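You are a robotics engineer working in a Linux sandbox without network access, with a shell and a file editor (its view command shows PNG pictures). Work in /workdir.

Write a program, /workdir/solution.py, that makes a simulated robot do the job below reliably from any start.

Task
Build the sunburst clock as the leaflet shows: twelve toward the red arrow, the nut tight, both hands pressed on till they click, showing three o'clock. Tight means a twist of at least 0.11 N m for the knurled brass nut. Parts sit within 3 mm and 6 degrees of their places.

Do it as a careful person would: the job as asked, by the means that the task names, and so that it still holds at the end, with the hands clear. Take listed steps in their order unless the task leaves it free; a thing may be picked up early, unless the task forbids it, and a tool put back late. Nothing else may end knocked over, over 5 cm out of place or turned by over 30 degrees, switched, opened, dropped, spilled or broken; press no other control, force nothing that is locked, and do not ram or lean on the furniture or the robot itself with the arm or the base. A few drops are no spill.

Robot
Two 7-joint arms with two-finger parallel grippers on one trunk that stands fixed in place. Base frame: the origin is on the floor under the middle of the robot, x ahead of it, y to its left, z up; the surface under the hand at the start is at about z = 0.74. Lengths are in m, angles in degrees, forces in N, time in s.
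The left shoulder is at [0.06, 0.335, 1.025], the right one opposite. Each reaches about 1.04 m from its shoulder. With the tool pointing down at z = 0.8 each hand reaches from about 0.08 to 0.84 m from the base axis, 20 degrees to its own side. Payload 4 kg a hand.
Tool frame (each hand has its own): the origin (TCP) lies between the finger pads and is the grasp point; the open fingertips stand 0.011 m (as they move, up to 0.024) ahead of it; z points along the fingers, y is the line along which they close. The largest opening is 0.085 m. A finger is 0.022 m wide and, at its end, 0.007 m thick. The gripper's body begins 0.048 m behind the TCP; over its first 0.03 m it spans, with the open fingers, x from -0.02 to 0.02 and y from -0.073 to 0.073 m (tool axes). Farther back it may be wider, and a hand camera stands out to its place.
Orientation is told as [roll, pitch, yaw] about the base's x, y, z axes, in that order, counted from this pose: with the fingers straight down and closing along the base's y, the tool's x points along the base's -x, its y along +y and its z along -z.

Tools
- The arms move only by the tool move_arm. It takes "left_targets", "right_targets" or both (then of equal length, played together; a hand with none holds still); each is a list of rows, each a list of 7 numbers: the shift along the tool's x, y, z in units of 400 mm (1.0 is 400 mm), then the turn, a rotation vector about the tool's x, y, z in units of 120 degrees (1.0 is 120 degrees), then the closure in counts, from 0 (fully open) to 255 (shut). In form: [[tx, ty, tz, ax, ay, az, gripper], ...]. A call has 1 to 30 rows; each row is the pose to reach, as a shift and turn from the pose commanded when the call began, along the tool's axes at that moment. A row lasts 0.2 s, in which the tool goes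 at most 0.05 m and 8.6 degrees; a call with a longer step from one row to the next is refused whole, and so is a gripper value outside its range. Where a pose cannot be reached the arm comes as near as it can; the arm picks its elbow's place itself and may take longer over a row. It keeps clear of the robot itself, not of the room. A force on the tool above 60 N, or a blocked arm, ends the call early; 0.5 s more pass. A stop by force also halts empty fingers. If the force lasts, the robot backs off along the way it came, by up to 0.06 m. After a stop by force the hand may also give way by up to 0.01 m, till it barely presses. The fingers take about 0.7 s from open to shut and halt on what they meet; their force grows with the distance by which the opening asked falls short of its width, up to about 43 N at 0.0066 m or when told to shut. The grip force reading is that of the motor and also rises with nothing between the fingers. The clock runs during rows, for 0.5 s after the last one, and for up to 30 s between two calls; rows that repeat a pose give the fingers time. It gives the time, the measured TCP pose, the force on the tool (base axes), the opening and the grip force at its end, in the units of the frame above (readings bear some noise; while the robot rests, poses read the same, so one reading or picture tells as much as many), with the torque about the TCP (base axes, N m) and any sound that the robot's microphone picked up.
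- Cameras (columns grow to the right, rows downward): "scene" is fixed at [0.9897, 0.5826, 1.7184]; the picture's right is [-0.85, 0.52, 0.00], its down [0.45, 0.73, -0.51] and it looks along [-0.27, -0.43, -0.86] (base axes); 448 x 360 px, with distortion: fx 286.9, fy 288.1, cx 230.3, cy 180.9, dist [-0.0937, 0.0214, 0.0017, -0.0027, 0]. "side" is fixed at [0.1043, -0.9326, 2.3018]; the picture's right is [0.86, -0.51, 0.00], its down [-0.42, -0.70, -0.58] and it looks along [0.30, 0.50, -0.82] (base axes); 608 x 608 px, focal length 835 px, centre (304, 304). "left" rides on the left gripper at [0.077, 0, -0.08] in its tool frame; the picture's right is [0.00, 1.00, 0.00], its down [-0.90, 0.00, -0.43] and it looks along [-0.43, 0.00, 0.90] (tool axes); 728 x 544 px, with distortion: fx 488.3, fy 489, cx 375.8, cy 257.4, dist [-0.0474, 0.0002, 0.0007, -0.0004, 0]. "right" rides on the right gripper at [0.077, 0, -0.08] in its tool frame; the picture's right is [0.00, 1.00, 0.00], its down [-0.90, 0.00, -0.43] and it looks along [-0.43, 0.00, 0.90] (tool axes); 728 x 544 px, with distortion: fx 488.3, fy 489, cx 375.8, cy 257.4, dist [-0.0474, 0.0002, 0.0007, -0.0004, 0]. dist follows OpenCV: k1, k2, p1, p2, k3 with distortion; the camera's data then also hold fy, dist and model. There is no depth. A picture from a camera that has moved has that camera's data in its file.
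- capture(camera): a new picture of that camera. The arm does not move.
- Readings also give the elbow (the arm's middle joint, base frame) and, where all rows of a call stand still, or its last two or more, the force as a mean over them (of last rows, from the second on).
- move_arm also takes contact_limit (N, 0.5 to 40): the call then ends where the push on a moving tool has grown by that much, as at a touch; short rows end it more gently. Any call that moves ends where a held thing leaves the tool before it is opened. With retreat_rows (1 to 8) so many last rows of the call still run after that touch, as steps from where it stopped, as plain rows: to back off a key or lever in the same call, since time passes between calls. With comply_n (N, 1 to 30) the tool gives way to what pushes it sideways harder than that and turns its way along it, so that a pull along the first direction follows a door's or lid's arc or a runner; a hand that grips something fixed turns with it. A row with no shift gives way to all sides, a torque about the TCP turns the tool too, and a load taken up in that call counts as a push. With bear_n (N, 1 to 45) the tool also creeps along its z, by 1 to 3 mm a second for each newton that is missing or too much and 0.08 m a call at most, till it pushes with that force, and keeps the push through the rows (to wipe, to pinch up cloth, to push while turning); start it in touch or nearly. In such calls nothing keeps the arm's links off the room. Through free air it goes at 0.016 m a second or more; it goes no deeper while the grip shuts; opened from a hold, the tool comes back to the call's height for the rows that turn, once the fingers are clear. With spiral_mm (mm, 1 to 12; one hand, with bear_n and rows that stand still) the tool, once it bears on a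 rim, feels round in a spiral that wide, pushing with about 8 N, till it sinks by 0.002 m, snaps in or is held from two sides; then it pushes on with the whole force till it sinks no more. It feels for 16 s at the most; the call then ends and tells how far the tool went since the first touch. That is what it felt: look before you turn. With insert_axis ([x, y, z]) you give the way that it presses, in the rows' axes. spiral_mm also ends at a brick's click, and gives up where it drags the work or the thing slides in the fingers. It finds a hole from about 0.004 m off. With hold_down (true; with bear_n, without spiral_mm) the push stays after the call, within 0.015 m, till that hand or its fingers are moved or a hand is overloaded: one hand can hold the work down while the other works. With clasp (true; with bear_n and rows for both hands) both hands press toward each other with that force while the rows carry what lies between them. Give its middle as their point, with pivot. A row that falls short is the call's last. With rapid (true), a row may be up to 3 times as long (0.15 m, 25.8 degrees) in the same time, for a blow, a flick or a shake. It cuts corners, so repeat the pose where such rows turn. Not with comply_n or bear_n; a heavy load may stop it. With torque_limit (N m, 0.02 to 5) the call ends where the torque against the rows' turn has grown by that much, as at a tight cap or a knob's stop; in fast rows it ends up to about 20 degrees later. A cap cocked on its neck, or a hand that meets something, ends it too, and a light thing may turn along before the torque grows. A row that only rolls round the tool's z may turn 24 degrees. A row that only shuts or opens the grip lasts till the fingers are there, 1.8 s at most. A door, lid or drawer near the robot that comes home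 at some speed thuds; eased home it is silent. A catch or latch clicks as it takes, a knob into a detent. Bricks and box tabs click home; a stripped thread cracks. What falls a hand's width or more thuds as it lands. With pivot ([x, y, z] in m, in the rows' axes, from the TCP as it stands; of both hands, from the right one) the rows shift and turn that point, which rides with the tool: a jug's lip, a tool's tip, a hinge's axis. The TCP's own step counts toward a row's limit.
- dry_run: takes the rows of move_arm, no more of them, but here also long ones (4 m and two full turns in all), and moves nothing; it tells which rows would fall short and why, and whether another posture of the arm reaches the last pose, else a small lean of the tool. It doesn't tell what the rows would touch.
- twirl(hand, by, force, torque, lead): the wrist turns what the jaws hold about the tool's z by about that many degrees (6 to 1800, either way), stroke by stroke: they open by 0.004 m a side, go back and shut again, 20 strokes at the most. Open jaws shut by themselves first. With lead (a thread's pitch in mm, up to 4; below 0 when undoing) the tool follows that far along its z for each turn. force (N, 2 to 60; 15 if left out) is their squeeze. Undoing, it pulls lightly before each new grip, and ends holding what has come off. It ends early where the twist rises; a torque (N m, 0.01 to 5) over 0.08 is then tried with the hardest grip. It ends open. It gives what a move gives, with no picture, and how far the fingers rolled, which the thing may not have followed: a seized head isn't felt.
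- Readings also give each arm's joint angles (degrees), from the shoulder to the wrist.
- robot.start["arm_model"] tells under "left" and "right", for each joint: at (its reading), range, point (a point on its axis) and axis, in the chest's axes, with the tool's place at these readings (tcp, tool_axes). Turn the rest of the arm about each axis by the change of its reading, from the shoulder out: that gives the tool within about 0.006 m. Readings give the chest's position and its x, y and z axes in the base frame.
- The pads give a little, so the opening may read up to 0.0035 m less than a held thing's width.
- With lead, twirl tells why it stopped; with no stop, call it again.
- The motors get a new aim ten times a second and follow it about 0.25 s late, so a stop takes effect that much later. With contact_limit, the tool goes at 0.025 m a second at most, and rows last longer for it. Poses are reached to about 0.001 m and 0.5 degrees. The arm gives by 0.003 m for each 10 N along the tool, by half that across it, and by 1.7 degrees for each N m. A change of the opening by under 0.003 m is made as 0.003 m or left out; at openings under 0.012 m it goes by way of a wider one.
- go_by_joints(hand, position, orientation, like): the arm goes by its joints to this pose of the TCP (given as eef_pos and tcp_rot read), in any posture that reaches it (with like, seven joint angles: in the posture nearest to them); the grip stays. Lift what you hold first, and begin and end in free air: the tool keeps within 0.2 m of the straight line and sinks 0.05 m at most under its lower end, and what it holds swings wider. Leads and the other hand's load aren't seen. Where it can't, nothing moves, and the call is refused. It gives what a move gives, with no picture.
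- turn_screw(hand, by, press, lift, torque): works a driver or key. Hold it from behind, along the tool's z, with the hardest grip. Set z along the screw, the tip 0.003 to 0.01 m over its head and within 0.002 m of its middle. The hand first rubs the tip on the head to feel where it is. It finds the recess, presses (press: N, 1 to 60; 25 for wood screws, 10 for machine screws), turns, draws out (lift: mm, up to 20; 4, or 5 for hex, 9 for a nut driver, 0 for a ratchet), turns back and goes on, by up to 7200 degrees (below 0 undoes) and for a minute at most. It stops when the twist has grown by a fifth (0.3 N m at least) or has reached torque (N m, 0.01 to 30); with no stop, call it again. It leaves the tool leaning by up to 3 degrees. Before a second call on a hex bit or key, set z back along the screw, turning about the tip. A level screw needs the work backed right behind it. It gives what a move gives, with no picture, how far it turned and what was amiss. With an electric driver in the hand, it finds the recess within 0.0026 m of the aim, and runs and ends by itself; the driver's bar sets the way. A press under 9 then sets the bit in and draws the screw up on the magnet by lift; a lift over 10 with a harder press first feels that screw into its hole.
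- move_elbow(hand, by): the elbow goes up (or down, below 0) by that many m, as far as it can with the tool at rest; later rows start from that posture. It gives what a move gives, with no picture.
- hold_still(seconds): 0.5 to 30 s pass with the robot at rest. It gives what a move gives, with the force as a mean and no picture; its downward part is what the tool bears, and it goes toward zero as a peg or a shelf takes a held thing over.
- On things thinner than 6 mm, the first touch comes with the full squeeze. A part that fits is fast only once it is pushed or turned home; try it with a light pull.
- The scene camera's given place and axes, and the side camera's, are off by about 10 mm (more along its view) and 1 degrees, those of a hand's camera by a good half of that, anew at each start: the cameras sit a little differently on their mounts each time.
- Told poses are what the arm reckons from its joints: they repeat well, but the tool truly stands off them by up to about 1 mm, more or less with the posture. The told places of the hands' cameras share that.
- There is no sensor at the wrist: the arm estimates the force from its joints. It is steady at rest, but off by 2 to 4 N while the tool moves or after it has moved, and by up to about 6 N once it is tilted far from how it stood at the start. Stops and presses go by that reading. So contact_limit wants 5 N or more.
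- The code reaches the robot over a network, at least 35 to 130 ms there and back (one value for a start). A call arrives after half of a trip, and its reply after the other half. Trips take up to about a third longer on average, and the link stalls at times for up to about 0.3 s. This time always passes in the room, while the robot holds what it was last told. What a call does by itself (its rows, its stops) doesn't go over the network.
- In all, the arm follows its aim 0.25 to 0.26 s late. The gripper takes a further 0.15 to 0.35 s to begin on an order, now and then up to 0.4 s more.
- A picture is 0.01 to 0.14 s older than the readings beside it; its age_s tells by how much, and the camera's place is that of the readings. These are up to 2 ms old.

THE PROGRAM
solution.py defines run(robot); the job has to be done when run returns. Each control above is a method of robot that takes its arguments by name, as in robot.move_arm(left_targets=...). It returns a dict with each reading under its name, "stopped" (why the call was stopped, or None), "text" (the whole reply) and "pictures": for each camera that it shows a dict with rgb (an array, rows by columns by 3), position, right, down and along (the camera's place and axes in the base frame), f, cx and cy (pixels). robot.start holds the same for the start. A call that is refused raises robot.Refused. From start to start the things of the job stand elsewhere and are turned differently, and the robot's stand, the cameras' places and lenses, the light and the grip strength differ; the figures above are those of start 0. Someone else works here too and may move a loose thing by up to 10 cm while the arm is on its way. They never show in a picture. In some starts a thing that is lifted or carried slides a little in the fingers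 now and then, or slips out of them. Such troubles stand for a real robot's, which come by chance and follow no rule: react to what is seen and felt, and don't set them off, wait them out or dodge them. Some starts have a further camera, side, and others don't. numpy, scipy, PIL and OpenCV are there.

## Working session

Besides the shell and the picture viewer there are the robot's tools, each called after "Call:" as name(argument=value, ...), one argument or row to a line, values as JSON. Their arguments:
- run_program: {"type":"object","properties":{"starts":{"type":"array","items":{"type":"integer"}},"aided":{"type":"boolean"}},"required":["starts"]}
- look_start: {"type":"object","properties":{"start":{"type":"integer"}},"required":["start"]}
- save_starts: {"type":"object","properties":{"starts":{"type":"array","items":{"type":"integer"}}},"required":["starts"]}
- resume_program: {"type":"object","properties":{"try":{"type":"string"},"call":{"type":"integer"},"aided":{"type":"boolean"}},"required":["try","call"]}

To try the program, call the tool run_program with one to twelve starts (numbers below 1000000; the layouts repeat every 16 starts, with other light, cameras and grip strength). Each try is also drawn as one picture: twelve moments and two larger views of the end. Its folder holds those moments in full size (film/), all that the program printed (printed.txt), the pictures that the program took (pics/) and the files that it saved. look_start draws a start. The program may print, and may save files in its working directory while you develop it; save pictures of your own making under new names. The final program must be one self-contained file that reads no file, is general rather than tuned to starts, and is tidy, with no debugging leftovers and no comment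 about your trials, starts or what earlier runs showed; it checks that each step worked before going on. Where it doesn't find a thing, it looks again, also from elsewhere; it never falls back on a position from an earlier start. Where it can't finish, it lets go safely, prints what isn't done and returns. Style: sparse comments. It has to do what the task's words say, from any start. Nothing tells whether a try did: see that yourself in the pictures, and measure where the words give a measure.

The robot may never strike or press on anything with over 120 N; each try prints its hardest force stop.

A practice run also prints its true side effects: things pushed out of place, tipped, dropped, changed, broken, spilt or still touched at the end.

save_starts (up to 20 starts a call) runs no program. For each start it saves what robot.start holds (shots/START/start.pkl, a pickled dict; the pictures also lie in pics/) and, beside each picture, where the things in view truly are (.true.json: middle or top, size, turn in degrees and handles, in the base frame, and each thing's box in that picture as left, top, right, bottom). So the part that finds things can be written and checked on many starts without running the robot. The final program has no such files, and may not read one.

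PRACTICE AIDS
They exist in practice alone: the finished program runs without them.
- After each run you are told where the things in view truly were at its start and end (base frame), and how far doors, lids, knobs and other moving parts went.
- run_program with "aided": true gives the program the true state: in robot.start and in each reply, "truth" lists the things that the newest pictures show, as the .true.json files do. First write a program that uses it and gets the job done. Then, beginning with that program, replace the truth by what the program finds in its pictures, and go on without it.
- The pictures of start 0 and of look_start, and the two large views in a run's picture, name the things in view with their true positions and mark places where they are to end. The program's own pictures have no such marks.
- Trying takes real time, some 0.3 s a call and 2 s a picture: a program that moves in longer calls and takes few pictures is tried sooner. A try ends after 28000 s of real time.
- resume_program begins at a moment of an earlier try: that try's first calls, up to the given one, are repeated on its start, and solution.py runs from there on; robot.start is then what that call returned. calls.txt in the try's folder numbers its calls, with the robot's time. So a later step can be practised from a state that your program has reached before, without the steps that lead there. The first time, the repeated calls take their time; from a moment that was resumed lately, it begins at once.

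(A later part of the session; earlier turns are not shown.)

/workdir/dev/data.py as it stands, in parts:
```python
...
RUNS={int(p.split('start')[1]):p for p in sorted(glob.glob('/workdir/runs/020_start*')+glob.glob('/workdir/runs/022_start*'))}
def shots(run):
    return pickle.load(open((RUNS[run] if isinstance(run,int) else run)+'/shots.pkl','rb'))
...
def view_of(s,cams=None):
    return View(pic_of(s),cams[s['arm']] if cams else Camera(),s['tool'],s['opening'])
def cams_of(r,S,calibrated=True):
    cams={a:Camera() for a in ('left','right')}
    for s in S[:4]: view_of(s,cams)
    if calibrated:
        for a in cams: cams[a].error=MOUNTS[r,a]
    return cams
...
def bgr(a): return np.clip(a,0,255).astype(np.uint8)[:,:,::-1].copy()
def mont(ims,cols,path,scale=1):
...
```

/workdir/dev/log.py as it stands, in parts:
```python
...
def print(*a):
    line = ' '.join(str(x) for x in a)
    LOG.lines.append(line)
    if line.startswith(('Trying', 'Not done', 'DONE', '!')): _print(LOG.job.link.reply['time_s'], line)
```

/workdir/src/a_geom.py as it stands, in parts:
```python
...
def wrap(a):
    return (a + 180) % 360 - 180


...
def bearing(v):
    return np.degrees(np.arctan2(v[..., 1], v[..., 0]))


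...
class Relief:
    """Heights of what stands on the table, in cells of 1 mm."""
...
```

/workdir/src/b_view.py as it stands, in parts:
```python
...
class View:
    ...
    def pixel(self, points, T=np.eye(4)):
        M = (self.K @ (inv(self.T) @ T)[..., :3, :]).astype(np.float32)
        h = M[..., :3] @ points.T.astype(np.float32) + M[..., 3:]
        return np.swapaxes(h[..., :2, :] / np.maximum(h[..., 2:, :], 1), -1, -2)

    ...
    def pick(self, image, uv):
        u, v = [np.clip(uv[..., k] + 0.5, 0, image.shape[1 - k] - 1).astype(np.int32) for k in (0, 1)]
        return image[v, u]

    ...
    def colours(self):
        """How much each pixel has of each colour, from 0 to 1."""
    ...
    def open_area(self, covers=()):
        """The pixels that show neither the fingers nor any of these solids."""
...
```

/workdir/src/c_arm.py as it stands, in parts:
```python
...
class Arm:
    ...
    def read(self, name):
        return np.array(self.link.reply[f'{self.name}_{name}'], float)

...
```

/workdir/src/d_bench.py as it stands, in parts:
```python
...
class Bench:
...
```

```bash
cd /workdir; cat > tmp/end.py <<'EOF'
exec(open('/workdir/dev/data.py').read())
for r in sorted(RUNS):
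    S=[s for s in shots(r) if s['tag']=='inspect']
    if not S: continue
    s=S[-1]; T={t['name']:t for t in s['truth']}
    hub=[t for t in s['truth'] if 'hub' in t['name']][0]; c=np.array(hub['centre'])*1000
    out=[]
    for t in s['truth']:
        p=np.array(t['centre'])*1000-c
        if 'ray' in t['name'] and 'rest' not in t['name'] and norm(p[:2])<110 and p[2]>-18: out.append('%s%.1f/%.1f/%d'%(t['name'][0],norm(p[:2]),p[2]+10,t['tilt']-90))
        if 'dial' in t['name']: out.append('dial%.1f'%wrap(t['yaw']-hub['yaw']))
    print(r,*sorted(out))
print(s['truth'][:3])
EOF
python3 tmp/end.py; cat runs/022_start12/printed.txt | tail -30; cat shots/3/pics/000_scene.true.json | head -c 2500
```

```text
0 dial0.0 l99.0/-2.0/2 l99.0/-2.0/3 l99.0/-3.0/4 l99.0/-4.0/5 s82.7/-1.0/3 s82.8/-3.0/5 s83.5/-2.0/4 s84.2/-3.0/5
1 dial-1.0 l100.0/-3.0/4 l99.0/-2.0/2 l99.0/-2.0/3 l99.0/-4.0/5 s82.7/-3.0/5 s83.4/-1.0/3 s83.5/-2.0/4 s84.1/-3.0/5
2 dial0.0 l99.0/-2.0/2 l99.0/-2.0/3 l99.0/-3.0/4 l99.0/-4.0/5 s82.7/-2.0/4 s82.7/-3.0/5 s82.7/-3.0/5 s83.4/-1.0/3
3 dial0.0 l99.0/-2.0/2 l99.0/-2.0/3 l99.0/-3.0/4 l99.0/-4.0/5 s83.5/-1.0/3 s83.5/-2.0/4 s83.5/-3.0/5 s84.2/-3.0/5
5 dial0.0 l100.0/-4.0/5 l98.0/-2.0/2 l99.0/-2.0/3 l99.0/-3.0/4 s82.7/-1.0/3 s82.7/-3.0/5 s83.5/-3.0/5 s84.1/-2.0/4
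6 dial0.0 l100.0/-3.0/4 l99.0/-2.0/2 l99.0/-2.0/3 l99.0/-4.0/5 s82.7/-2.0/4 s83.4/-3.0/5 s83.5/-1.0/3 s84.1/-3.0/5
7 dial0.0 l98.0/-3.0/4 l99.0/-2.0/2 l99.0/-2.0/3 l99.0/-4.0/5 s82.7/-1.0/3 s82.7/-2.0/4 s82.7/-3.0/5 s83.4/-3.0/5
9 dial-1.0 l100.0/-3.0/4 l98.0/-2.0/3 l99.0/-2.0/2 l99.0/-4.0/5 s82.7/-2.0/4 s82.7/-3.0/5 s83.4/-1.0/3 s84.1/-3.0/5
10 dial0.0 l99.0/-2.0/2 l99.0/-2.0/3 l99.0/-3.0/4 l99.0/-4.0/5 s82.0/-1.0/3 s82.7/-2.0/4 s83.4/-3.0/5 s83.5/-3.0/5
11 dial0.0 l98.0/-2.0/2 l98.0/-2.0/3 l99.0/-3.0/4 l99.0/-4.0/5 s82.7/-2.0/4 s82.7/-3.0/5 s83.4/-1.0/3 s83.4/-3.0/5
12 dial0.0 l100.0/-4.0/5 l99.0/-2.0/2 l99.0/-2.0/3 l99.0/-3.0/4 s83.4/-1.0/3 s83.4/-2.0/4 s83.4/-3.0/5 s83.4/-3.0/5
14 dial0.0 l98.0/-3.0/4 l99.0/-2.0/2 l99.0/-2.0/3 l99.0/-4.0/5 s82.0/-1.0/3 s82.7/-2.0/4 s82.7/-3.0/5 s83.4/-3.0/5
15 dial0.0 l99.0/-2.0/2 l99.0/-2.0/3 l99.0/-3.0/4 l99.0/-4.0/5 s82.7/-3.0/4 s82.7/-3.0/5 s82.8/-1.0/3 s84.9/-2.0/4
[{'name': 'long gold ray', 'centre': [0.697, 0.099, 0.764], 'size': [0.016, 0.016, 0.113], 'yaw': -2.0, 'tilt': 95, 'foot_top_z': [0.75, 0.778]}, {'name': 'long gold ray', 'centre': [0.693, -0.099, 0.766], 'size': [0.016, 0.016, 0.113], 'yaw': 178.0, 'tilt': 92, 'foot_top_z': [0.755, 0.778]}, {'name': 'long gold ray', 'centre': [0.596, 0.001, 0.765], 'size': [0.016, 0.016, 0.113], 'yaw': 89.0, 'tilt': 94, 'foot_top_z': [0.752, 0.778]}]
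790.9 DONE
{"time_s": 0.0, "things": [{"name": "long gold ray", "centre": [0.559, 0.358, 0.758], "size": [0.016, 0.016, 0.113], "yaw": -92.0, "tilt": 90, "foot_top_z": [0.749, 0.766], "box": [169, 112, 201, 121]}, {"name": "long gold ray", "centre": [0.557, 0.306, 0.758], "size": [0.016, 0.016, 0.113], "yaw": -92.0, "tilt": 90, "foot_top_z": [0.749, 0.766], "box": [180, 121, 204, 130]}, {"name": "long gold ray", "centre": [0.555, 0.254, 0.758], "size": [0.016, 0.016, 0.113], "yaw": -92.0, "tilt": 90, "foot_top_z": [0.749, 0.766], "box": [183, 132, 208, 141]}, {"name": "long gold ray", "centre": [0.554, 0.202, 0.758], "size": [0.016, 0.016, 0.113], "yaw": -92.0, "tilt": 90, "foot_top_z": [0.749, 0.766], "box": [186, 143, 212, 152]}, {"name": "short brown ray", "centre": [0.545, -0.177, 0.758], "size": [0.016, 0.016, 0.081], "yaw": -83.0, "tilt": 90, "foot_top_z": [0.749, 0.766], "box": [213, 243, 242, 259]}, {"name": "short brown ray", "centre": [0.551, -0.229, 0.758], "size": [0.016, 0.016, 0.081], "yaw": -83.0, "tilt": 90, "foot_top_z": [0.749, 0.766], "box": [221, 260, 250, 276]}, {"name": "short brown ray", "centre": [0.558, -0.28, 0.758], "size": [0.016, 0.016, 0.081], "yaw": -83.0, "tilt": 90, "foot_top_z": [0.749, 0.766], "box": [229, 277, 260, 295]}, {"name": "short brown ray", "centre": [0.565, -0.332, 0.758], "size": [0.016, 0.016, 0.081], "yaw": -83.0, "tilt": 90, "foot_top_z": [0.749, 0.766], "box": [239, 296, 270, 314]}, {"name": "clock dial", "centre": [0.785, 0.206, 0.747], "size": [0.112, 0.112, 0.013], "yaw": -74.0, "tilt": 0, "foot_top_z": [0.74, 0.753], "box": [243, 124, 277, 148]}, {"name": "plaited bezel", "centre": [0.707, -0.281, 0.746], "size": [0.139, 0.139, 0.012], "yaw": -178.0, "tilt": 0, "foot_top_z": [0.74, 0.752], "box": [272, 245, 327, 298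]}, {"name": "knurled brass nut", "centre": [0.669, 0.306, 0.744], "size": [0.024, 0.024, 0.008], "yaw": -82.0, "tilt": 0, "foot_top_z": [0.74, 0.748], "box": [216, 120, 223, 126]}, {"name": "short red hand", "centre": [0.867, -0.346, 0.744], "size": [0.042, 0.014, 0.008], "yaw": -64.0, "tilt": 0, "foot_top_z": [0.74, 0.748], "box": [357, 268, 372, 281]}, {"name": "long black hand", "centre": [0.719, -0.155, 0.744], "size": [0.014, 0.058, 0.008], "yaw": -36.0, "tilt": 0, "foot_top_z": [0.74, 0.748], "box": [280, 222, 287, 239]}, {"name": "ray rest", "centre": [0.552, -0.255, 0.749], "size": [0.2, 0.066, 0.018], "yaw": -83.0, "tilt": 0, "foot_top_z": [0.74, 0.758], "box": [212, 242, 270, 322]}, {"name":
```

View /workdir/runs/022_start12/film.png

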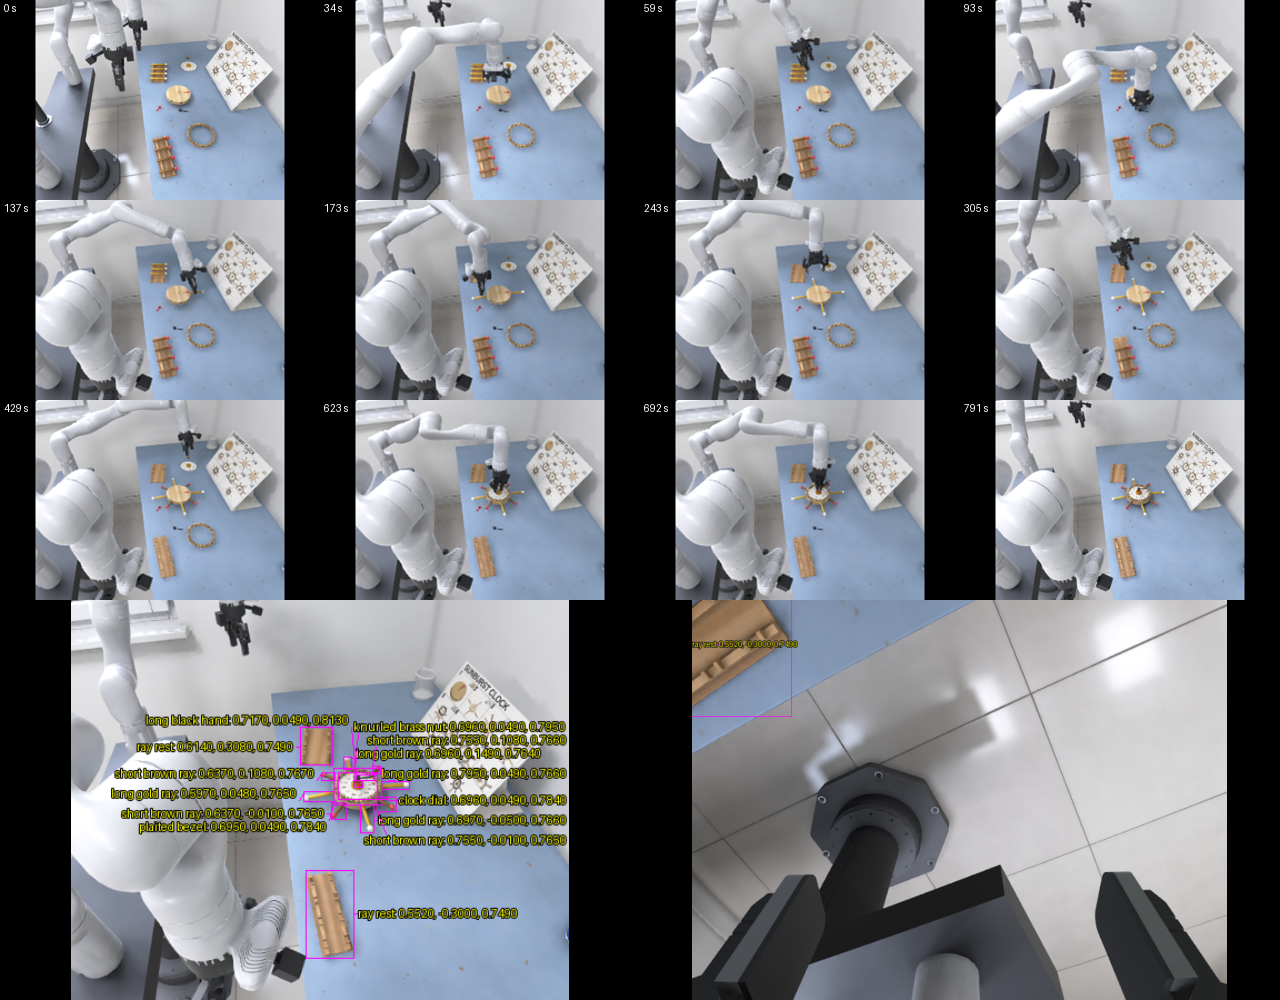

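```bash
cd /workdir; for d in runs/00[5-9]_start3 runs/01[0-3]_start3; do echo "=== $d"; wc -l < $d/calls.txt; tail -n 14 $d/printed.txt | cut -c1-190; done | head -150
```

```text
=== runs/005_start3
178
iter [ 0.5 -0.9 -0.6] [0.2, 0.1, 0.0]
iter [-0.5  0.1  1.1] [-0.3, 0.0, 0.0]
iter [-0.7  0.1 -1.4] [0.1, -0.1, 0.0]
iter [ 1.  -0.1  0.8] [-0.2, 0.0, -0.1]
small [0.3, 0, 0] [0.5 0.3 0.3] [-0.3, 0.0, 0.0] [-77.7   0.6  80.6]
small [0.3, 0, 0] [ 1.5 -0.3  0.7] [-0.3, 0.0, -0.1] [-76.6   0.2  80.5]
small [0.3, 0, 0] [ 1.6 -0.2  0.5] [-0.3, 0.0, 0.0] [-76.6   0.2  80.3]
small [-0.3, 0, 0] [ 1.6 -0.2  0.6] [-0.3, 0.0, 0.0] [-76.6   0.2  80.4]
small [-0.3, 0, 0] [0.6 0.3 0.4] [-0.3, 0.0, 0.0] [-77.5   0.5  80.5]
small [0, 0.3, 0] [0.6 0.2 0.5] [-0.3, 0.0, 0.0] [-77.5   0.5  80.5]
small [0, 0.3, 0] [0.6 1.2 0.6] [-0.3, 0.0, 0.0] [-77.3   1.6  80.5]
small [0, -0.3, 0] [0.7 1.1 0.6] [-0.3, 0.0, 0.0] [-77.2   1.4  80.5]
small [0, 0, 0.3] [0.8 1.1 0.6] [-0.3, 0.0, 0.0] [-77.1   1.4  80.5]
small [0, 0, 0.3] [0.7 0.  1.5] [-0.3, 0.0, -0.1] [-77.6   0.3  81.6]
=== runs/006_start3
60
10 18.3 [-0.1 -0.6 -0.2]  
11 19.8 [ 0.5  0.2 -0.5]  
12 22.1 [ 0.8 -0.3 -1.5]  
13 24.0 [ 0.8 -0.3 -0.9]  
14 26.2 [ 1.  -0.6 -1.6]  
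15 28.4 [0.3 0.1 0.1]  
16 29.5 [ 0.2  1.7 -0.1]  
17 29.6 [-0.9  3.8  0.6]  
18 29.6 [-0.9  5.6  0.9]  
in t 45.4 [0.6953, 0.1069, 0.7846] [-0.2, 0.1, -89.9] F [-0.9, 5.6, 0.9] M [0.09, 0.17, -0.07] o 0.0107 37.1 J [30, 67, 33, 47, -32, 73, -96]  
grip t 56.6 [0.5651, 0.2537, 0.7743] [-0.2, 0.3, 177.8] F [0.3, -0.6, -1.2] M [0.1, 0.11, 0.0] o 0.0107 36.2 J [16, 46, 12, 93, -12, 42, 4]  
pre t 64.9 [0.6894, -0.1406, 0.7844] [-17.9, -0.2, 89.9] F [1.0, 0.5, -0.8] M [0.0, 0.15, -0.04] o 0.0107 36.2 J [42, 74, 1, 28, 12, 66, 45]  
depth 29.5
in t 67.6 [0.689, -0.107, 0.7868] [-18.6, 0.8, 89.6] F [1.6, -9.1, -1.3] M [0.01, -0.12, -0.13] o 0.0107 36.6 J [39, 67, 0, 42, 13, 56, 45]  
=== runs/007_start3
47
9 29.8 [-2.5 13.3  3.5] [-11.4, -7.5, 27.5]  []
10 29.9 [-2.5 14.5  4. ] [-11.3, -7.5, 27.4]  []
11 30.0 [-3.4 15.8  4.8] [-11.2, -7.5, 27.5]  []
12 30.1 [-3.4 17.6  5.4] [-11.3, -7.7, 27.3]  []
13 30.3 [-4.4 18.2  5.8] [-11.2, -7.7, 27.3]  []
in t 54.0 [0.6959, 0.1062, 0.7873] [-0.4, 1.0, -89.4] F [-4.4, 18.2, 5.8] M [0.31, 0.39, -0.2] o 0.0107 37.0 J [30, 67, 33, 45, -30, 75, -97]  
    [('long g', [0.696, 0.098, 0.77], 0.0, 90), ('clock ', [0.696, -0.001, 0.779], -90.0, 2)]
0 30.4 [-3.2 16.7  5.3]
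1 30.4 [-3.3 14.9  4.8]
2 30.5 [-2.  13.7  4.2]
3 30.4 [-2.2 11.9  3.7]
4 30.4 [-0.9 10.3  3.1]
5 30.4 [-0.7  9.1  2.5]
    [('long g', [0.695, 0.099, 0.764], 0.0, 94), ('clock ', [0.696, 0.0, 0.778], -90.0, 0)]
=== runs/008_start3
50
7 29.9 [-4.1 26.   2. ] [-14.8, -13.9, 37.9]  []
8 30.6 [-5.5 28.7  1.8] [-14.8, -13.9, 37.9]  []
9 31.5 [-4.4 29.7  1. ] [-14.9, -13.8, 37.9]  []
10 32.3 [-4.7 29.6  1.2] [-14.9, -13.9, 37.9]  []
11 32.8 [-5.  30.6  0.8] [-14.8, -13.9, 37.9]  []
12 33.3 [-0.7  2.   0. ] [-14.6, -13.6, 37.6] stopped in row 3 (left hand): the arm was blocked; the commanded pose is now the measured one ['stops so far: 1', 'stopped in row 3 (left hand):
13 33.4 [-1.6  5.   1.2] [-13.5, -13.1, 37.5]  ['stops so far: 1']
in t 54.3 [0.6964, 0.1031, 0.784] [-0.7, 4.5, -89.6] F [-1.6, 5.0, 1.2] M [0.05, 0.17, -0.12] o 0.0107 36.9 J [31, 69, 34, 41, -28, 78, -100]  stops so far: 1
    [('long g', [0.696, 0.099, 0.767], 0.0, 90), ('clock ', [0.696, 0.0, 0.778], -90.0, 0)]
0 33.3 [-0.9  2.   0.2]
1 30.3 [-1.4 -1.   0.2]
2 25.1 [-0.9 -0.6 -0.3]
    [('long g', [0.697, 0.107, 0.762], -1.0, 97), ('clock ', [0.696, 0.0, 0.778], -90.0, 0)]
view left 0 (42, 0) err [-0.0972  1.3     0.6618] after [-0.2972  0.5     0.3618] [-0.15 -0.   -0.03] [ 74  48  46 113  52  -4  79]
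=== runs/009_start3
65
90 depth 29.5 [-1.1, 5.9, 1.7] []
relax 29.5 [0.1, 2.9, -0.1]
    [('lo', [0.695, 0.098, 0.764], 0.0, 94), ('cl', [0.695, -0.001, 0.778], -90.0, 0)]
-90 depth 29.4 [0.2, -5.8, 0.3] []
relax 28.6 [0.1, -3.6, -0.3]
    [('lo', [0.694, -0.098, 0.766], 179.0, 92), ('lo', [0.694, 0.099, 0.764], 1.0, 95), ('cl', [0.695, 0.001, 0.778], -90.0, 0)]
-45 depth 28.8 [3.6, -2.8, 1.0] []
relax 28.7 [1.2, -0.8, 1.0]
    [('lo', [0.693, -0.098, 0.766], 179.0, 92), ('lo', [0.693, 0.099, 0.764], 2.0, 95), ('sh', [0.753, -0.058, 0.765], -136.0, 95), ('cl', [0.694, 0.001, 0.778], -90.0, 0)]
135 depth 30.5 [-3.0, 3.7, 1.2] []
rolled 30.6 [-3.2, 4.8, 1.2] [-0.47, 0.17, -0.34]
relax 30.5 [-0.8, 2.3, 0.8]
    [('lo', [0.695, -0.1, 0.766], 179.0, 92), ('lo', [0.695, 0.098, 0.764], 2.0, 95), ('sh', [0.755, -0.059, 0.765], -136.0, 95), ('sh', [0.638, 0.058, 0.767], 46.0, 92), ('cl', [0.696, -0.0
    [('lo', [0.695, -0.1, 0.766], 179.0, 92), ('lo', [0.695, 0.098, 0.764], 2.0, 95), ('sh', [0.755, -0.059, 0.765], -136.0, 95), ('sh', [0.638, 0.058, 0.767], 46.0, 92), ('cl', [0.696, -0.0
=== runs/010_start3
129
60 [0.695, 0.098, 0.764] 94 -8.0 [0.749, 0.779]
70 [0.694, 0.098, 0.764] 94 -9.0 [0.75, 0.779]
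80 [0.694, 0.098, 0.764] 95 -23.0 [0.75, 0.778]
90 [0.695, 0.098, 0.764] 94 -48.0 [0.751, 0.777]
0 [0.597, 0.0, 0.765] 93 90.0 [0.754, 0.777]
10 [0.597, 0.0, 0.765] 94 89.0 [0.752, 0.778]
20 [0.597, 0.001, 0.765] 93 89.0 [0.752, 0.779]
30 [0.597, 0.001, 0.765] 94 87.0 [0.75, 0.78]
40 [0.597, 0.0, 0.765] 93 87.0 [0.751, 0.78]
50 [0.597, 0.0, 0.765] 93 87.0 [0.751, 0.78]
60 [0.597, 0.0, 0.765] 94 85.0 [0.75, 0.78]
70 [0.596, 0.001, 0.765] 93 83.0 [0.751, 0.779]
80 [0.597, 0.0, 0.765] 94 74.0 [0.752, 0.778]
90 [0.597, 0.0, 0.765] 93 57.0 [0.753, 0.777]
=== runs/011_start3
63
[0.0002 0.0003 0.0052]
    knurled brass nut [0.695, 0.0, 0.799] -81.0 0 [0.795, 0.803]
    clock dial [0.696, 0.0, 0.785] -92.0 0 [0.778, 0.791]
    clock hub [0.695, 0.0, 0.778] -92.0 0 [0.74, 0.816]
twirl t 178.2 [0.6947, -0.0002, 0.8208] [0.0, 0.3, 0.0] F [1.5, -1.7, -0.3] M [0.3, 0.29, -0.03] o 0.0352 0.1 J [25, 74, -14, 20, 14, 88, 150]  fingers rolled: 720.0 | strokes: 5
[0.     0.0007 0.0039]
    knurled brass nut [0.695, 0.0, 0.797] -79.0 0 [0.793, 0.801]
    clock dial [0.695, 0.0, 0.785] -91.0 0 [0.778, 0.791]
    clock hub [0.695, 0.0, 0.778] -91.0 0 [0.74, 0.816]
twirl t 237.9 [0.6946, 0.0, 0.8183] [-0.3, 0.2, 0.0] F [0.2, -0.8, -0.5] M [0.2, -0.09, 0.03] o 0.0352 0.2 J [25, 73, -14, 21, 13, 86, 150]  fingers rolled: 720.0 | strokes: 5
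[-0.0001  0.0009  0.0014]
    knurled brass nut [0.695, 0.0, 0.795] -77.0 0 [0.791, 0.799]
    clock dial [0.696, 0.0, 0.784] -91.0 0 [0.778, 0.791]
    clock hub [0.695, 0.0, 0.778] -91.0 0 [0.74, 0.816]
=== runs/012_start3
67
right_tcp_rot: [0.0, -0.1, 120.1]
right_contact_force: [0.6, -0.6, 1.1]
right_mean force: [0.61, -0.6, 1.14]
right_moment: [-0.03, 0.2, -0.01]
right_opening: 0.0218
right_grasp_force: 0.1
right_joint angles: [11.9, 20.6, 20.3, 90.6, -7.5, 70.3, -50.1]
right_elbow: [0.208, -0.305, 1.4181]
chest position: [0.0, 0.0002, 1.0249]
chest axes: [[1.0, 0.0, 0.0], [0.0, 1.0, 0.0], [0.0, 0.0, 1.0]]
fingers rolled: 2.0
strokes: 2
stopped: the twist at the wrist rose to the torque asked for
['stopped', 'text', 'time_s', 'left_eef_pos', 'left_tcp_rot', 'left_contact_force', 'left_mean force', 'left_moment', 'left_opening', 'left_grasp_force', 'left_joint angles', 'left_elbow', '
=== runs/013_start3
111
132.3 0.19 [0.6, -1.0, 0.3] [(-109.0, [0.695, 0.0]), (-92.0, [0.695, 0.0])]  
128.2 0.15 [0.6, -0.7, 0.8] [(-110.0, [0.695, 0.0]), (-92.0, [0.695, 0.0])]  
124.1 0.08 [1.1, -0.8, -1.1] [(-110.0, [0.695, 0.0]), (-92.0, [0.695, 0.0])]  
120.0 -0.01 [0.8, -0.6, -0.2] [(-110.0, [0.695, 0.0]), (-92.0, [0.695, 0.0])]  
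116.3 0.15 [-0.1, 0.0, 0.9] [(-110.0, [0.695, 0.0]), (-92.0, [0.695, 0.0])]  
112.2 0.3 [1.3, -1.5, -0.9] [(-110.0, [0.695, 0.0]), (-92.0, [0.695, 0.0])]  
108.4 0.28 [0.0, -2.3, 0.7] [(-110.0, [0.695, 0.0]), (-92.0, [0.695, 0.0])]  
104.3 0.21 [0.0, -1.0, 0.2] [(-111.0, [0.695, 0.0]), (-92.0, [0.695, 0.0])]  
100.3 0.2 [0.3, -2.2, -0.1] [(-111.0, [0.695, 0.0]), (-92.0, [0.695, 0.0])]  
96.1 0.18 [-0.4, -2.0, 0.2] [(-111.0, [0.695, 0.0]), (-92.0, [0.695, 0.0])]  
92.1 0.11 [-1.1, 0.0, 0.3] [(-111.0, [0.695, 0.0]), (-92.0, [0.695, 0.0])]  
87.9 0.05 [0.0, -0.9, -0.2] [(-111.0, [0.695, 0.0]), (-92.0, [0.695, 0.0])]  
84.2 0.17 [0.2, -0.6, 0.0] [(-111.0, [0.695, 0.0]), (-92.0, [0.695, 0.0])]  
dict_keys(['stopped', 'text', 'time_s', 'left_eef_pos', 'left_tcp_rot', 'left_contact_force', 'left_mean force', 'left_moment', 'left_opening', 'left_grasp_force', 'left_joint angles', 'left
```

```bash
cd /workdir; cat > tmp/creep.py <<'EOF'
exec(open('/workdir/dev/data.py').read())
A=collections.defaultdict(list)
for r in sorted(RUNS):
    first={}
    for s in shots(r):
        if s['tag']!='inspect': continue
        hub=[t for t in s['truth'] if 'hub' in t['name']]
        if not hub: continue
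        c=np.array(hub[0]['centre'])*1000
        for t in s['truth']:
            p=np.array(t['centre'])*1000-c
            if 'ray' in t['name'] and 'rest' not in t['name'] and norm(p[:2])<110 and p[2]>-16:
                h=int(round(bearing(p)/45)*45)%360; first.setdefault(h,s['time']); age=s['time']-first[h]
                A[h,0 if age==0 else 1 if age<120 else 2 if age<300 else 3].append(norm(p[:2]))
for h in range(0,360,45): print(h,*['%.2f±%.2f(%d)'%(np.mean(A[h,k]),np.std(A[h,k]),len(A[h,k])) for k in range(4)])
EOF
python3 tmp/creep.py
```

```text
0 99.00±0.00(13) 98.68±0.51(49) 98.65±0.48(90) 98.84±0.47(144)
45 83.77±1.68(13) 83.02±0.69(60) 83.16±0.78(76) 82.98±0.39(70)
90 99.00±0.01(13) 98.92±0.28(59) 98.82±0.39(97) 99.07±0.36(82)
135 83.50±1.67(13) 82.85±0.42(71) 82.88±0.44(35) 82.95±0.49(50)
180 99.00±0.00(13) 98.92±0.39(50) 98.89±0.37(98) 99.01±0.35(116)
225 83.17±0.44(13) 83.16±0.37(64) 83.07±0.56(42) 83.27±0.56(62)
270 98.62±0.49(13) 98.76±0.43(53) 98.69±0.47(100) 98.89±0.37(103)
315 83.17±1.02(13) 82.62±0.38(62) 82.86±0.42(66) 83.41±0.51(66)
```

```bash
cd /workdir; grep -rh -i "snap" runs/*/printed.txt | cut -c1-260 | head -8; grep -rh "dict_keys" runs/*/printed.txt | head -2 | cut -c1-900; tail -n 75 runs/022_start12/calls.txt | cut -c1-150 | head -70; cat runs/022_start4/calls.txt | tail -8 | cut -c1-200; cat runs/022_start12/log.txt | grep -v held
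```

```text
-0.4 16.1 ['heard: snap']
0.0 20.4 ['heard: snap']
2.599999999999966 [ 0.5 -0.4 -0.8] [-9.1, -1.9, 26.6] ['heard: snap']
2.6000000000000227 [ 0.6 -0.5  0. ] [-7.9, -5.2, 25.8] ['heard: snap']
dict_keys(['stopped', 'text', 'time_s', 'left_eef_pos', 'left_tcp_rot', 'left_contact_force', 'left_moment', 'left_opening', 'left_grasp_force', 'left_joint angles', 'left_elbow', 'right_eef_pos', 'right_tcp_rot', 'right_contact_force', 'right_moment', 'right_opening', 'right_grasp_force', 'right_joint angles', 'right_elbow', "left joints allow a turn about the tool's z of", 'chest position', 'chest axes', 'truth', 'pictures']) dict_keys([])
dict_keys(['stopped', 'text', 'time_s', 'left_eef_pos', 'left_tcp_rot', 'left_contact_force', 'left_moment', 'left_opening', 'left_grasp_force', 'left_joint angles', 'left_elbow', 'right_eef_pos', 'right_tcp_rot', 'right_contact_force', 'right_moment', 'right_opening', 'right_grasp_force', 'right_joint angles', 'right_elbow', "left joints allow a turn about the tool's z of", 'chest position', 'chest axes', 'truth', 'pictures']) dict_keys([])
374 684.0 s move_arm
375 685.3 s move_arm
376 686.6 s move_arm
377 689.0 s move_arm
378 689.0 s capture
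379 690.1 s move_arm
380 691.7 s move_arm
381 692.8 s move_arm
382 693.8 s move_arm
383 695.4 s move_arm
384 696.2 s move_arm
385 699.2 s move_arm
386 699.3 s capture
387 701.3 s move_arm
388 702.7 s move_arm
389 702.9 s capture
390 704.1 s move_arm
391 705.1 s move_arm
392 706.5 s move_arm
393 707.5 s move_arm
394 709.0 s move_arm
395 710.0 s move_arm
396 713.0 s move_arm
397 715.6 s move_arm
398 716.8 s move_arm
399 717.8 s move_arm
400 719.3 s move_arm
401 720.2 s move_arm
402 721.9 s move_arm
403 722.0 s capture
404 726.0 s move_arm
405 726.8 s move_elbow
406 730.9 s move_arm
407 730.9 s capture
408 733.4 s move_arm
409 735.5 s move_arm
410 736.7 s move_arm
411 736.8 s capture
412 738.0 s move_arm
413 739.0 s move_arm
414 740.4 s move_arm
415 741.4 s move_arm
416 742.8 s move_arm
417 743.8 s move_arm
418 746.6 s move_arm
419 746.7 s capture
420 747.7 s move_arm
421 748.9 s move_arm
422 750.1 s move_arm
423 751.1 s move_arm
424 752.5 s move_arm
425 754.7 s move_arm
426 754.8 s capture
427 758.4 s move_arm
428 759.2 s move_arm
429 760.1 s move_elbow
430 764.8 s move_arm
431 766.2 s move_arm
432 766.3 s capture
433 767.7 s move_arm
434 768.7 s move_arm
435 770.3 s move_arm
436 771.3 s move_arm
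437 772.7 s move_arm
438 773.7 s move_arm
439 776.7 s move_arm
440 779.2 s move_arm
441 780.4 s move_arm
442 781.4 s move_arm
443 783.0 s move_arm
37 70.1 s capture
38 72.8 s move_arm
39 74.2 s move_arm
40 74.3 s capture
41 75.2 s move_arm
42 78.1 s move_arm
43 78.9 s move_arm
44 79.7 s move_arm
  78 put_aside
  78 take black r c6 [685 -48 740] 0/0
 102 insert 0
 114 take long l c18 [603 230 758] 15/21
 144 insert 180
 144 take long l c20 [613 281 758] 0/0
 181 insert -90
 181 take long l c20 [622 332 758] 5/11
 214 insert 90
 214 take long l c19 [632 383 758] 0/0
 247 insert -45
 262 take short r c26 [ 551 -222  758] 0/15
 294 insert 45
 305 take short l c28 [ 554 -274  758] 15/10
 338 insert -135
 348 take short r c32 [ 557 -326  758] 0/15
 384 insert 135
 384 take short r c29 [ 560 -378  758] 0/5
 426 take dial l c4 [837 348 740] 15/15
 482 take bezel r c0 [ 749 -224  740] 0/0
 518 take nut l c6 [861 456 740] 18/18
 545 screw
 545 take nut l c0 [695  49 797] 0/0
  tighten -2 [ 0.22  0.   -0.2 ] 43.5 True
  tighten -7 [ 0.36  0.2  -0.04] 43.6 True
 673 take red l c1 [578  -6 740] 0/0
 699 turn red
 699 take red l c7 [695  50 802] 9/9
 731 take black r c3 [ 629 -160  740] 9/9
 755 turn black
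 755 take black l c5 [695  49 810] 0/0
DONE
```

```bash
cd /workdir; python3 - <<'EOF'
import json,glob,collections
for i in range(16):
    seen={}
    for f in glob.glob(f'shots/{i}/pics/*.true.json'):
        t=json.load(open(f)); t=t if isinstance(t,list) else t['things']
        for x in t: seen.setdefault(x['name'],x)
    kit=[x for n,x in seen.items() if any(k in n for k in('dial','bezel','nut','hand'))]
    print(i,'hub',seen.get('clock hub',{}).get('centre'),'maxx',max(x['centre'][0] for x in kit),*[(n,x['centre'],x['size'],x['yaw']) for n,x in seen.items() if not any(k in n for k in('ray','dial','bezel','nut','hand','hub'))])
EOF
```

```text
0 hub [0.695, 0.0, 0.778] maxx 0.871
1 hub [0.695, 0.05, 0.778] maxx 0.785
2 hub [0.695, 0.05, 0.778] maxx 0.878
3 hub [0.695, 0.0, 0.778] maxx 0.867
4 hub [0.695, 0.15, 0.778] maxx 0.795
5 hub [0.745, 0.05, 0.778] maxx 0.879
6 hub [0.695, -0.05, 0.778] maxx 0.827
7 hub [0.695, 0.05, 0.778] maxx 0.815
8 hub [0.695, 0.05, 0.778] maxx 0.82
9 hub [0.695, 0.05, 0.778] maxx 0.829
10 hub [0.695, -0.05, 0.778] maxx 0.867
11 hub None maxx 0.874
12 hub [0.695, 0.05, 0.778] maxx 0.861
13 hub [0.695, 0.05, 0.778] maxx 0.8
14 hub None maxx 0.787
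15 hub [0.695, 0.0, 0.778] maxx 0.783
```

```bash
cd /workdir; python3 - <<'EOF'
exec(open('/workdir/dev/data.py').read())
ims=[]
for r in (11,12,5):
    S=shots(r); cams=cams_of(r,S)
    k=[i for i,s in enumerate(S) if s['tag']=='survey'][-4:]
    # top-down mosaic
    X,Y=np.meshgrid(np.arange(1100,420,-1.5),np.arange(700,-700,-1.5),indexing='ij')
    M=np.zeros(X.shape+(3,),np.uint8)
    for i in k:
        v=view_of(S[i],cams); uv=v.pixel(np.c_[X.ravel(),Y.ravel(),np.full(X.size,740.)])
        ok=v.pick(v.open_area(),uv).reshape(X.shape); c=bgr(v.pick(v.rgb,uv).reshape(X.shape+(3,))); M[ok]=c[ok]
    for x in (500,600,700,800,900,1000):
        cv2.line(M,(0,int((1100-x)/1.5)),(30,int((1100-x)/1.5)),(0,255,255),1); cv2.putText(M,str(x),(32,int((1100-x)/1.5)),0,0.4,(0,255,255))
    ims.append(M)
mont(ims,1,'v/top.png',0.9)
EOF
```

```text
(no output)
```

View /workdir/v/top.png

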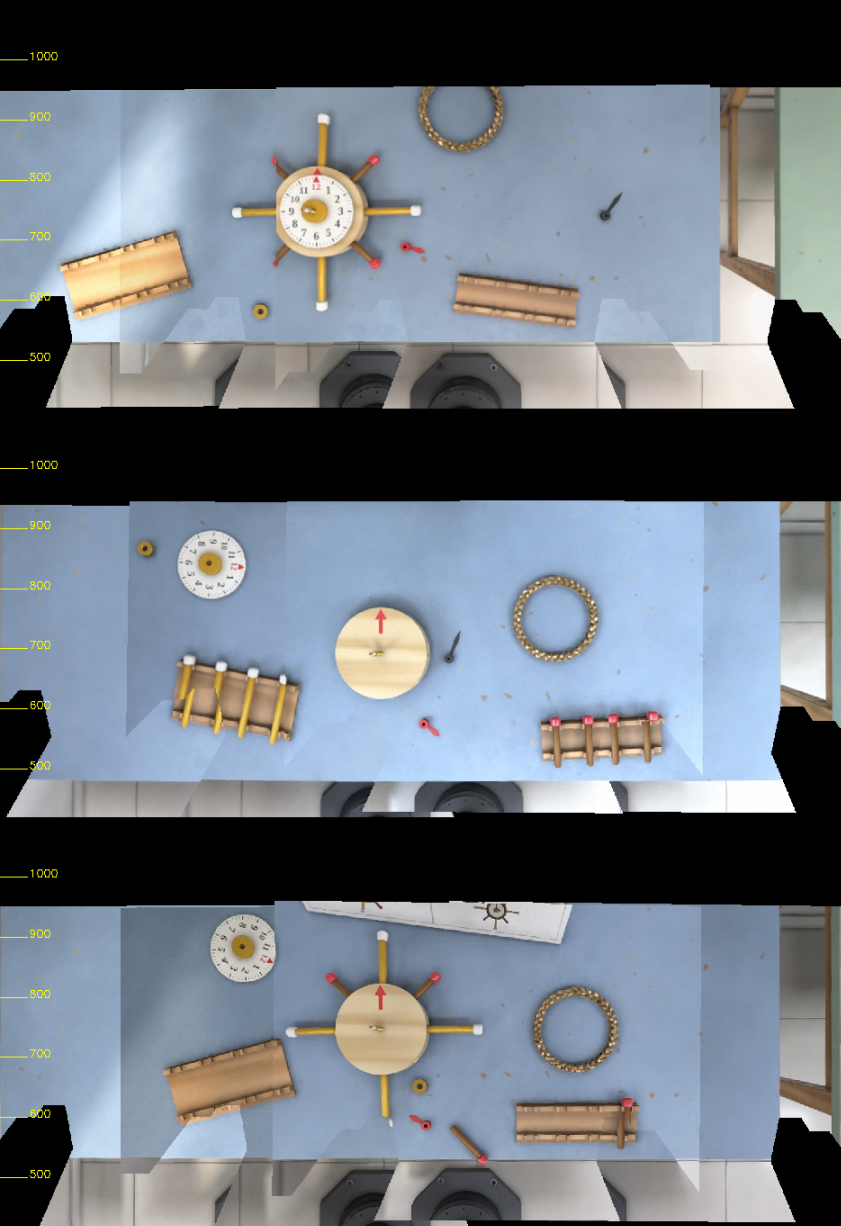

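```bash
cd /workdir; for d in runs/022_start*; do echo "$d $(grep -h 'take nut' $d/log.txt | tail -1 | awk '{print $NF}') $(grep -h tighten $d/log.txt | tr -s ' \n' ' ')"; done; python3 - <<'EOF'
exec(open('/workdir/dev/data.py').read())
ims=[]
for r in sorted(RUNS):
    S=shots(r); cams=cams_of(r,S); b=Bench()
    cells = np.c_[np.argwhere(np.ones(Relief.SIZE)) + Relief.CORNER, np.full(b.bare.size, b.table)]
    for s in S[:4]:
        view=view_of(s,cams)
        table = cv2.medianBlur(np.uint8(view.colours['table'] > 0.5), 21) & view.open_area()
        b.bare |= view.pick(table, view.pixel(cells)).reshape(Relief.SIZE) > 0
    ims.append(cv2.resize(np.uint8(b.bare[::-1,::-1])*200+40,None,fx=.25,fy=.25,interpolation=cv2.INTER_AREA))
    nut=[(wrap(t['yaw']-[h for h in s['truth'] if 'hub' in h['name']][0]['yaw']),t['centre'][2]) for s in S for t in (s['truth'] or []) if 'nut' in t['name'] and t['centre'][2]>0.79 and s['tag']=='inspect' and any('hub' in h['name'] for h in s['truth'])]
    print(r,nut[:3])
mont(ims,3,'v/bare.png')
EOF
```

```text
runs/022_start1 0/0  tighten -1 [-0.08 -0.1 0.11] 42.0 True tighten -1 [-0.11 -0.1 0.03] 42.1 True 
runs/022_start10 0/0  tighten -1 [ 0.03 -0.51 0.29] 25.1 True tighten -5 [ 0.11 -0.21 0.17] 24.9 True 
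runs/022_start11  
runs/022_start12 0/0  tighten -2 [ 0.22 0. -0.2 ] 43.5 True tighten -7 [ 0.36 0.2 -0.04] 43.6 True 
runs/022_start14 0/0  tighten -1 [-0.35 0.15 0.09] 36.9 True tighten -13 [-0.23 0.18 0.21] 36.6 True 
runs/022_start15  
runs/022_start2 0/0  tighten -1 [-0.1 -0.3 0.03] 39.7 True tighten -3 [-0.18 -0.05 -0.06] 40.0 True 
runs/022_start4  
runs/022_start5 5/5  tighten -3 [-0.03 -0.25 -0.15] 42.1 True tighten -4 [ 0.1 -0.2 -0.19] 41.6 True 
runs/022_start6 0/0  tighten -1 [ 0.03 -0.13 0.11] 33.8 True tighten -3 [ 0.02 -0.24 0.05] 33.1 True 
runs/022_start7 0/0  tighten -1 [ 0.02 0.26 -0.09] 20.7 True tighten -25 [0.1 0.1 0. ] 21.2 True 
runs/022_start9 0/0  tighten -2 [ 0.68 -0.02 0.01] 27.7 True tighten -2 [0.27 0.34 0.03] 28.2 True 
0 [(150.0, 0.801), (157.0, 0.8), (-21.0, 0.799)]
1 [(2.0, 0.801), (-16.0, 0.795), (-16.0, 0.795)]
2 [(-91.0, 0.801), (-107.0, 0.795), (-107.0, 0.795)]
3 [(15.0, 0.801), (-172.0, 0.799), (-82.0, 0.799)]
4 []
5 [(55.0, 0.801), (37.0, 0.795), (38.0, 0.795)]
6 [(-77.0, 0.801), (-93.0, 0.795), (-93.0, 0.795)]
7 [(-180.0, 0.801), (166.0, 0.795), (166.0, 0.795)]
9 [(90.0, 0.801), (76.0, 0.795), (76.0, 0.795)]
10 [(75.0, 0.801), (58.0, 0.795), (58.0, 0.795)]
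11 []
12 [(-76.0, 0.801), (-91.0, 0.795), (-91.0, 0.795)]
14 [(-150.0, 0.801), (-166.0, 0.795), (-166.0, 0.795)]
15 []
```

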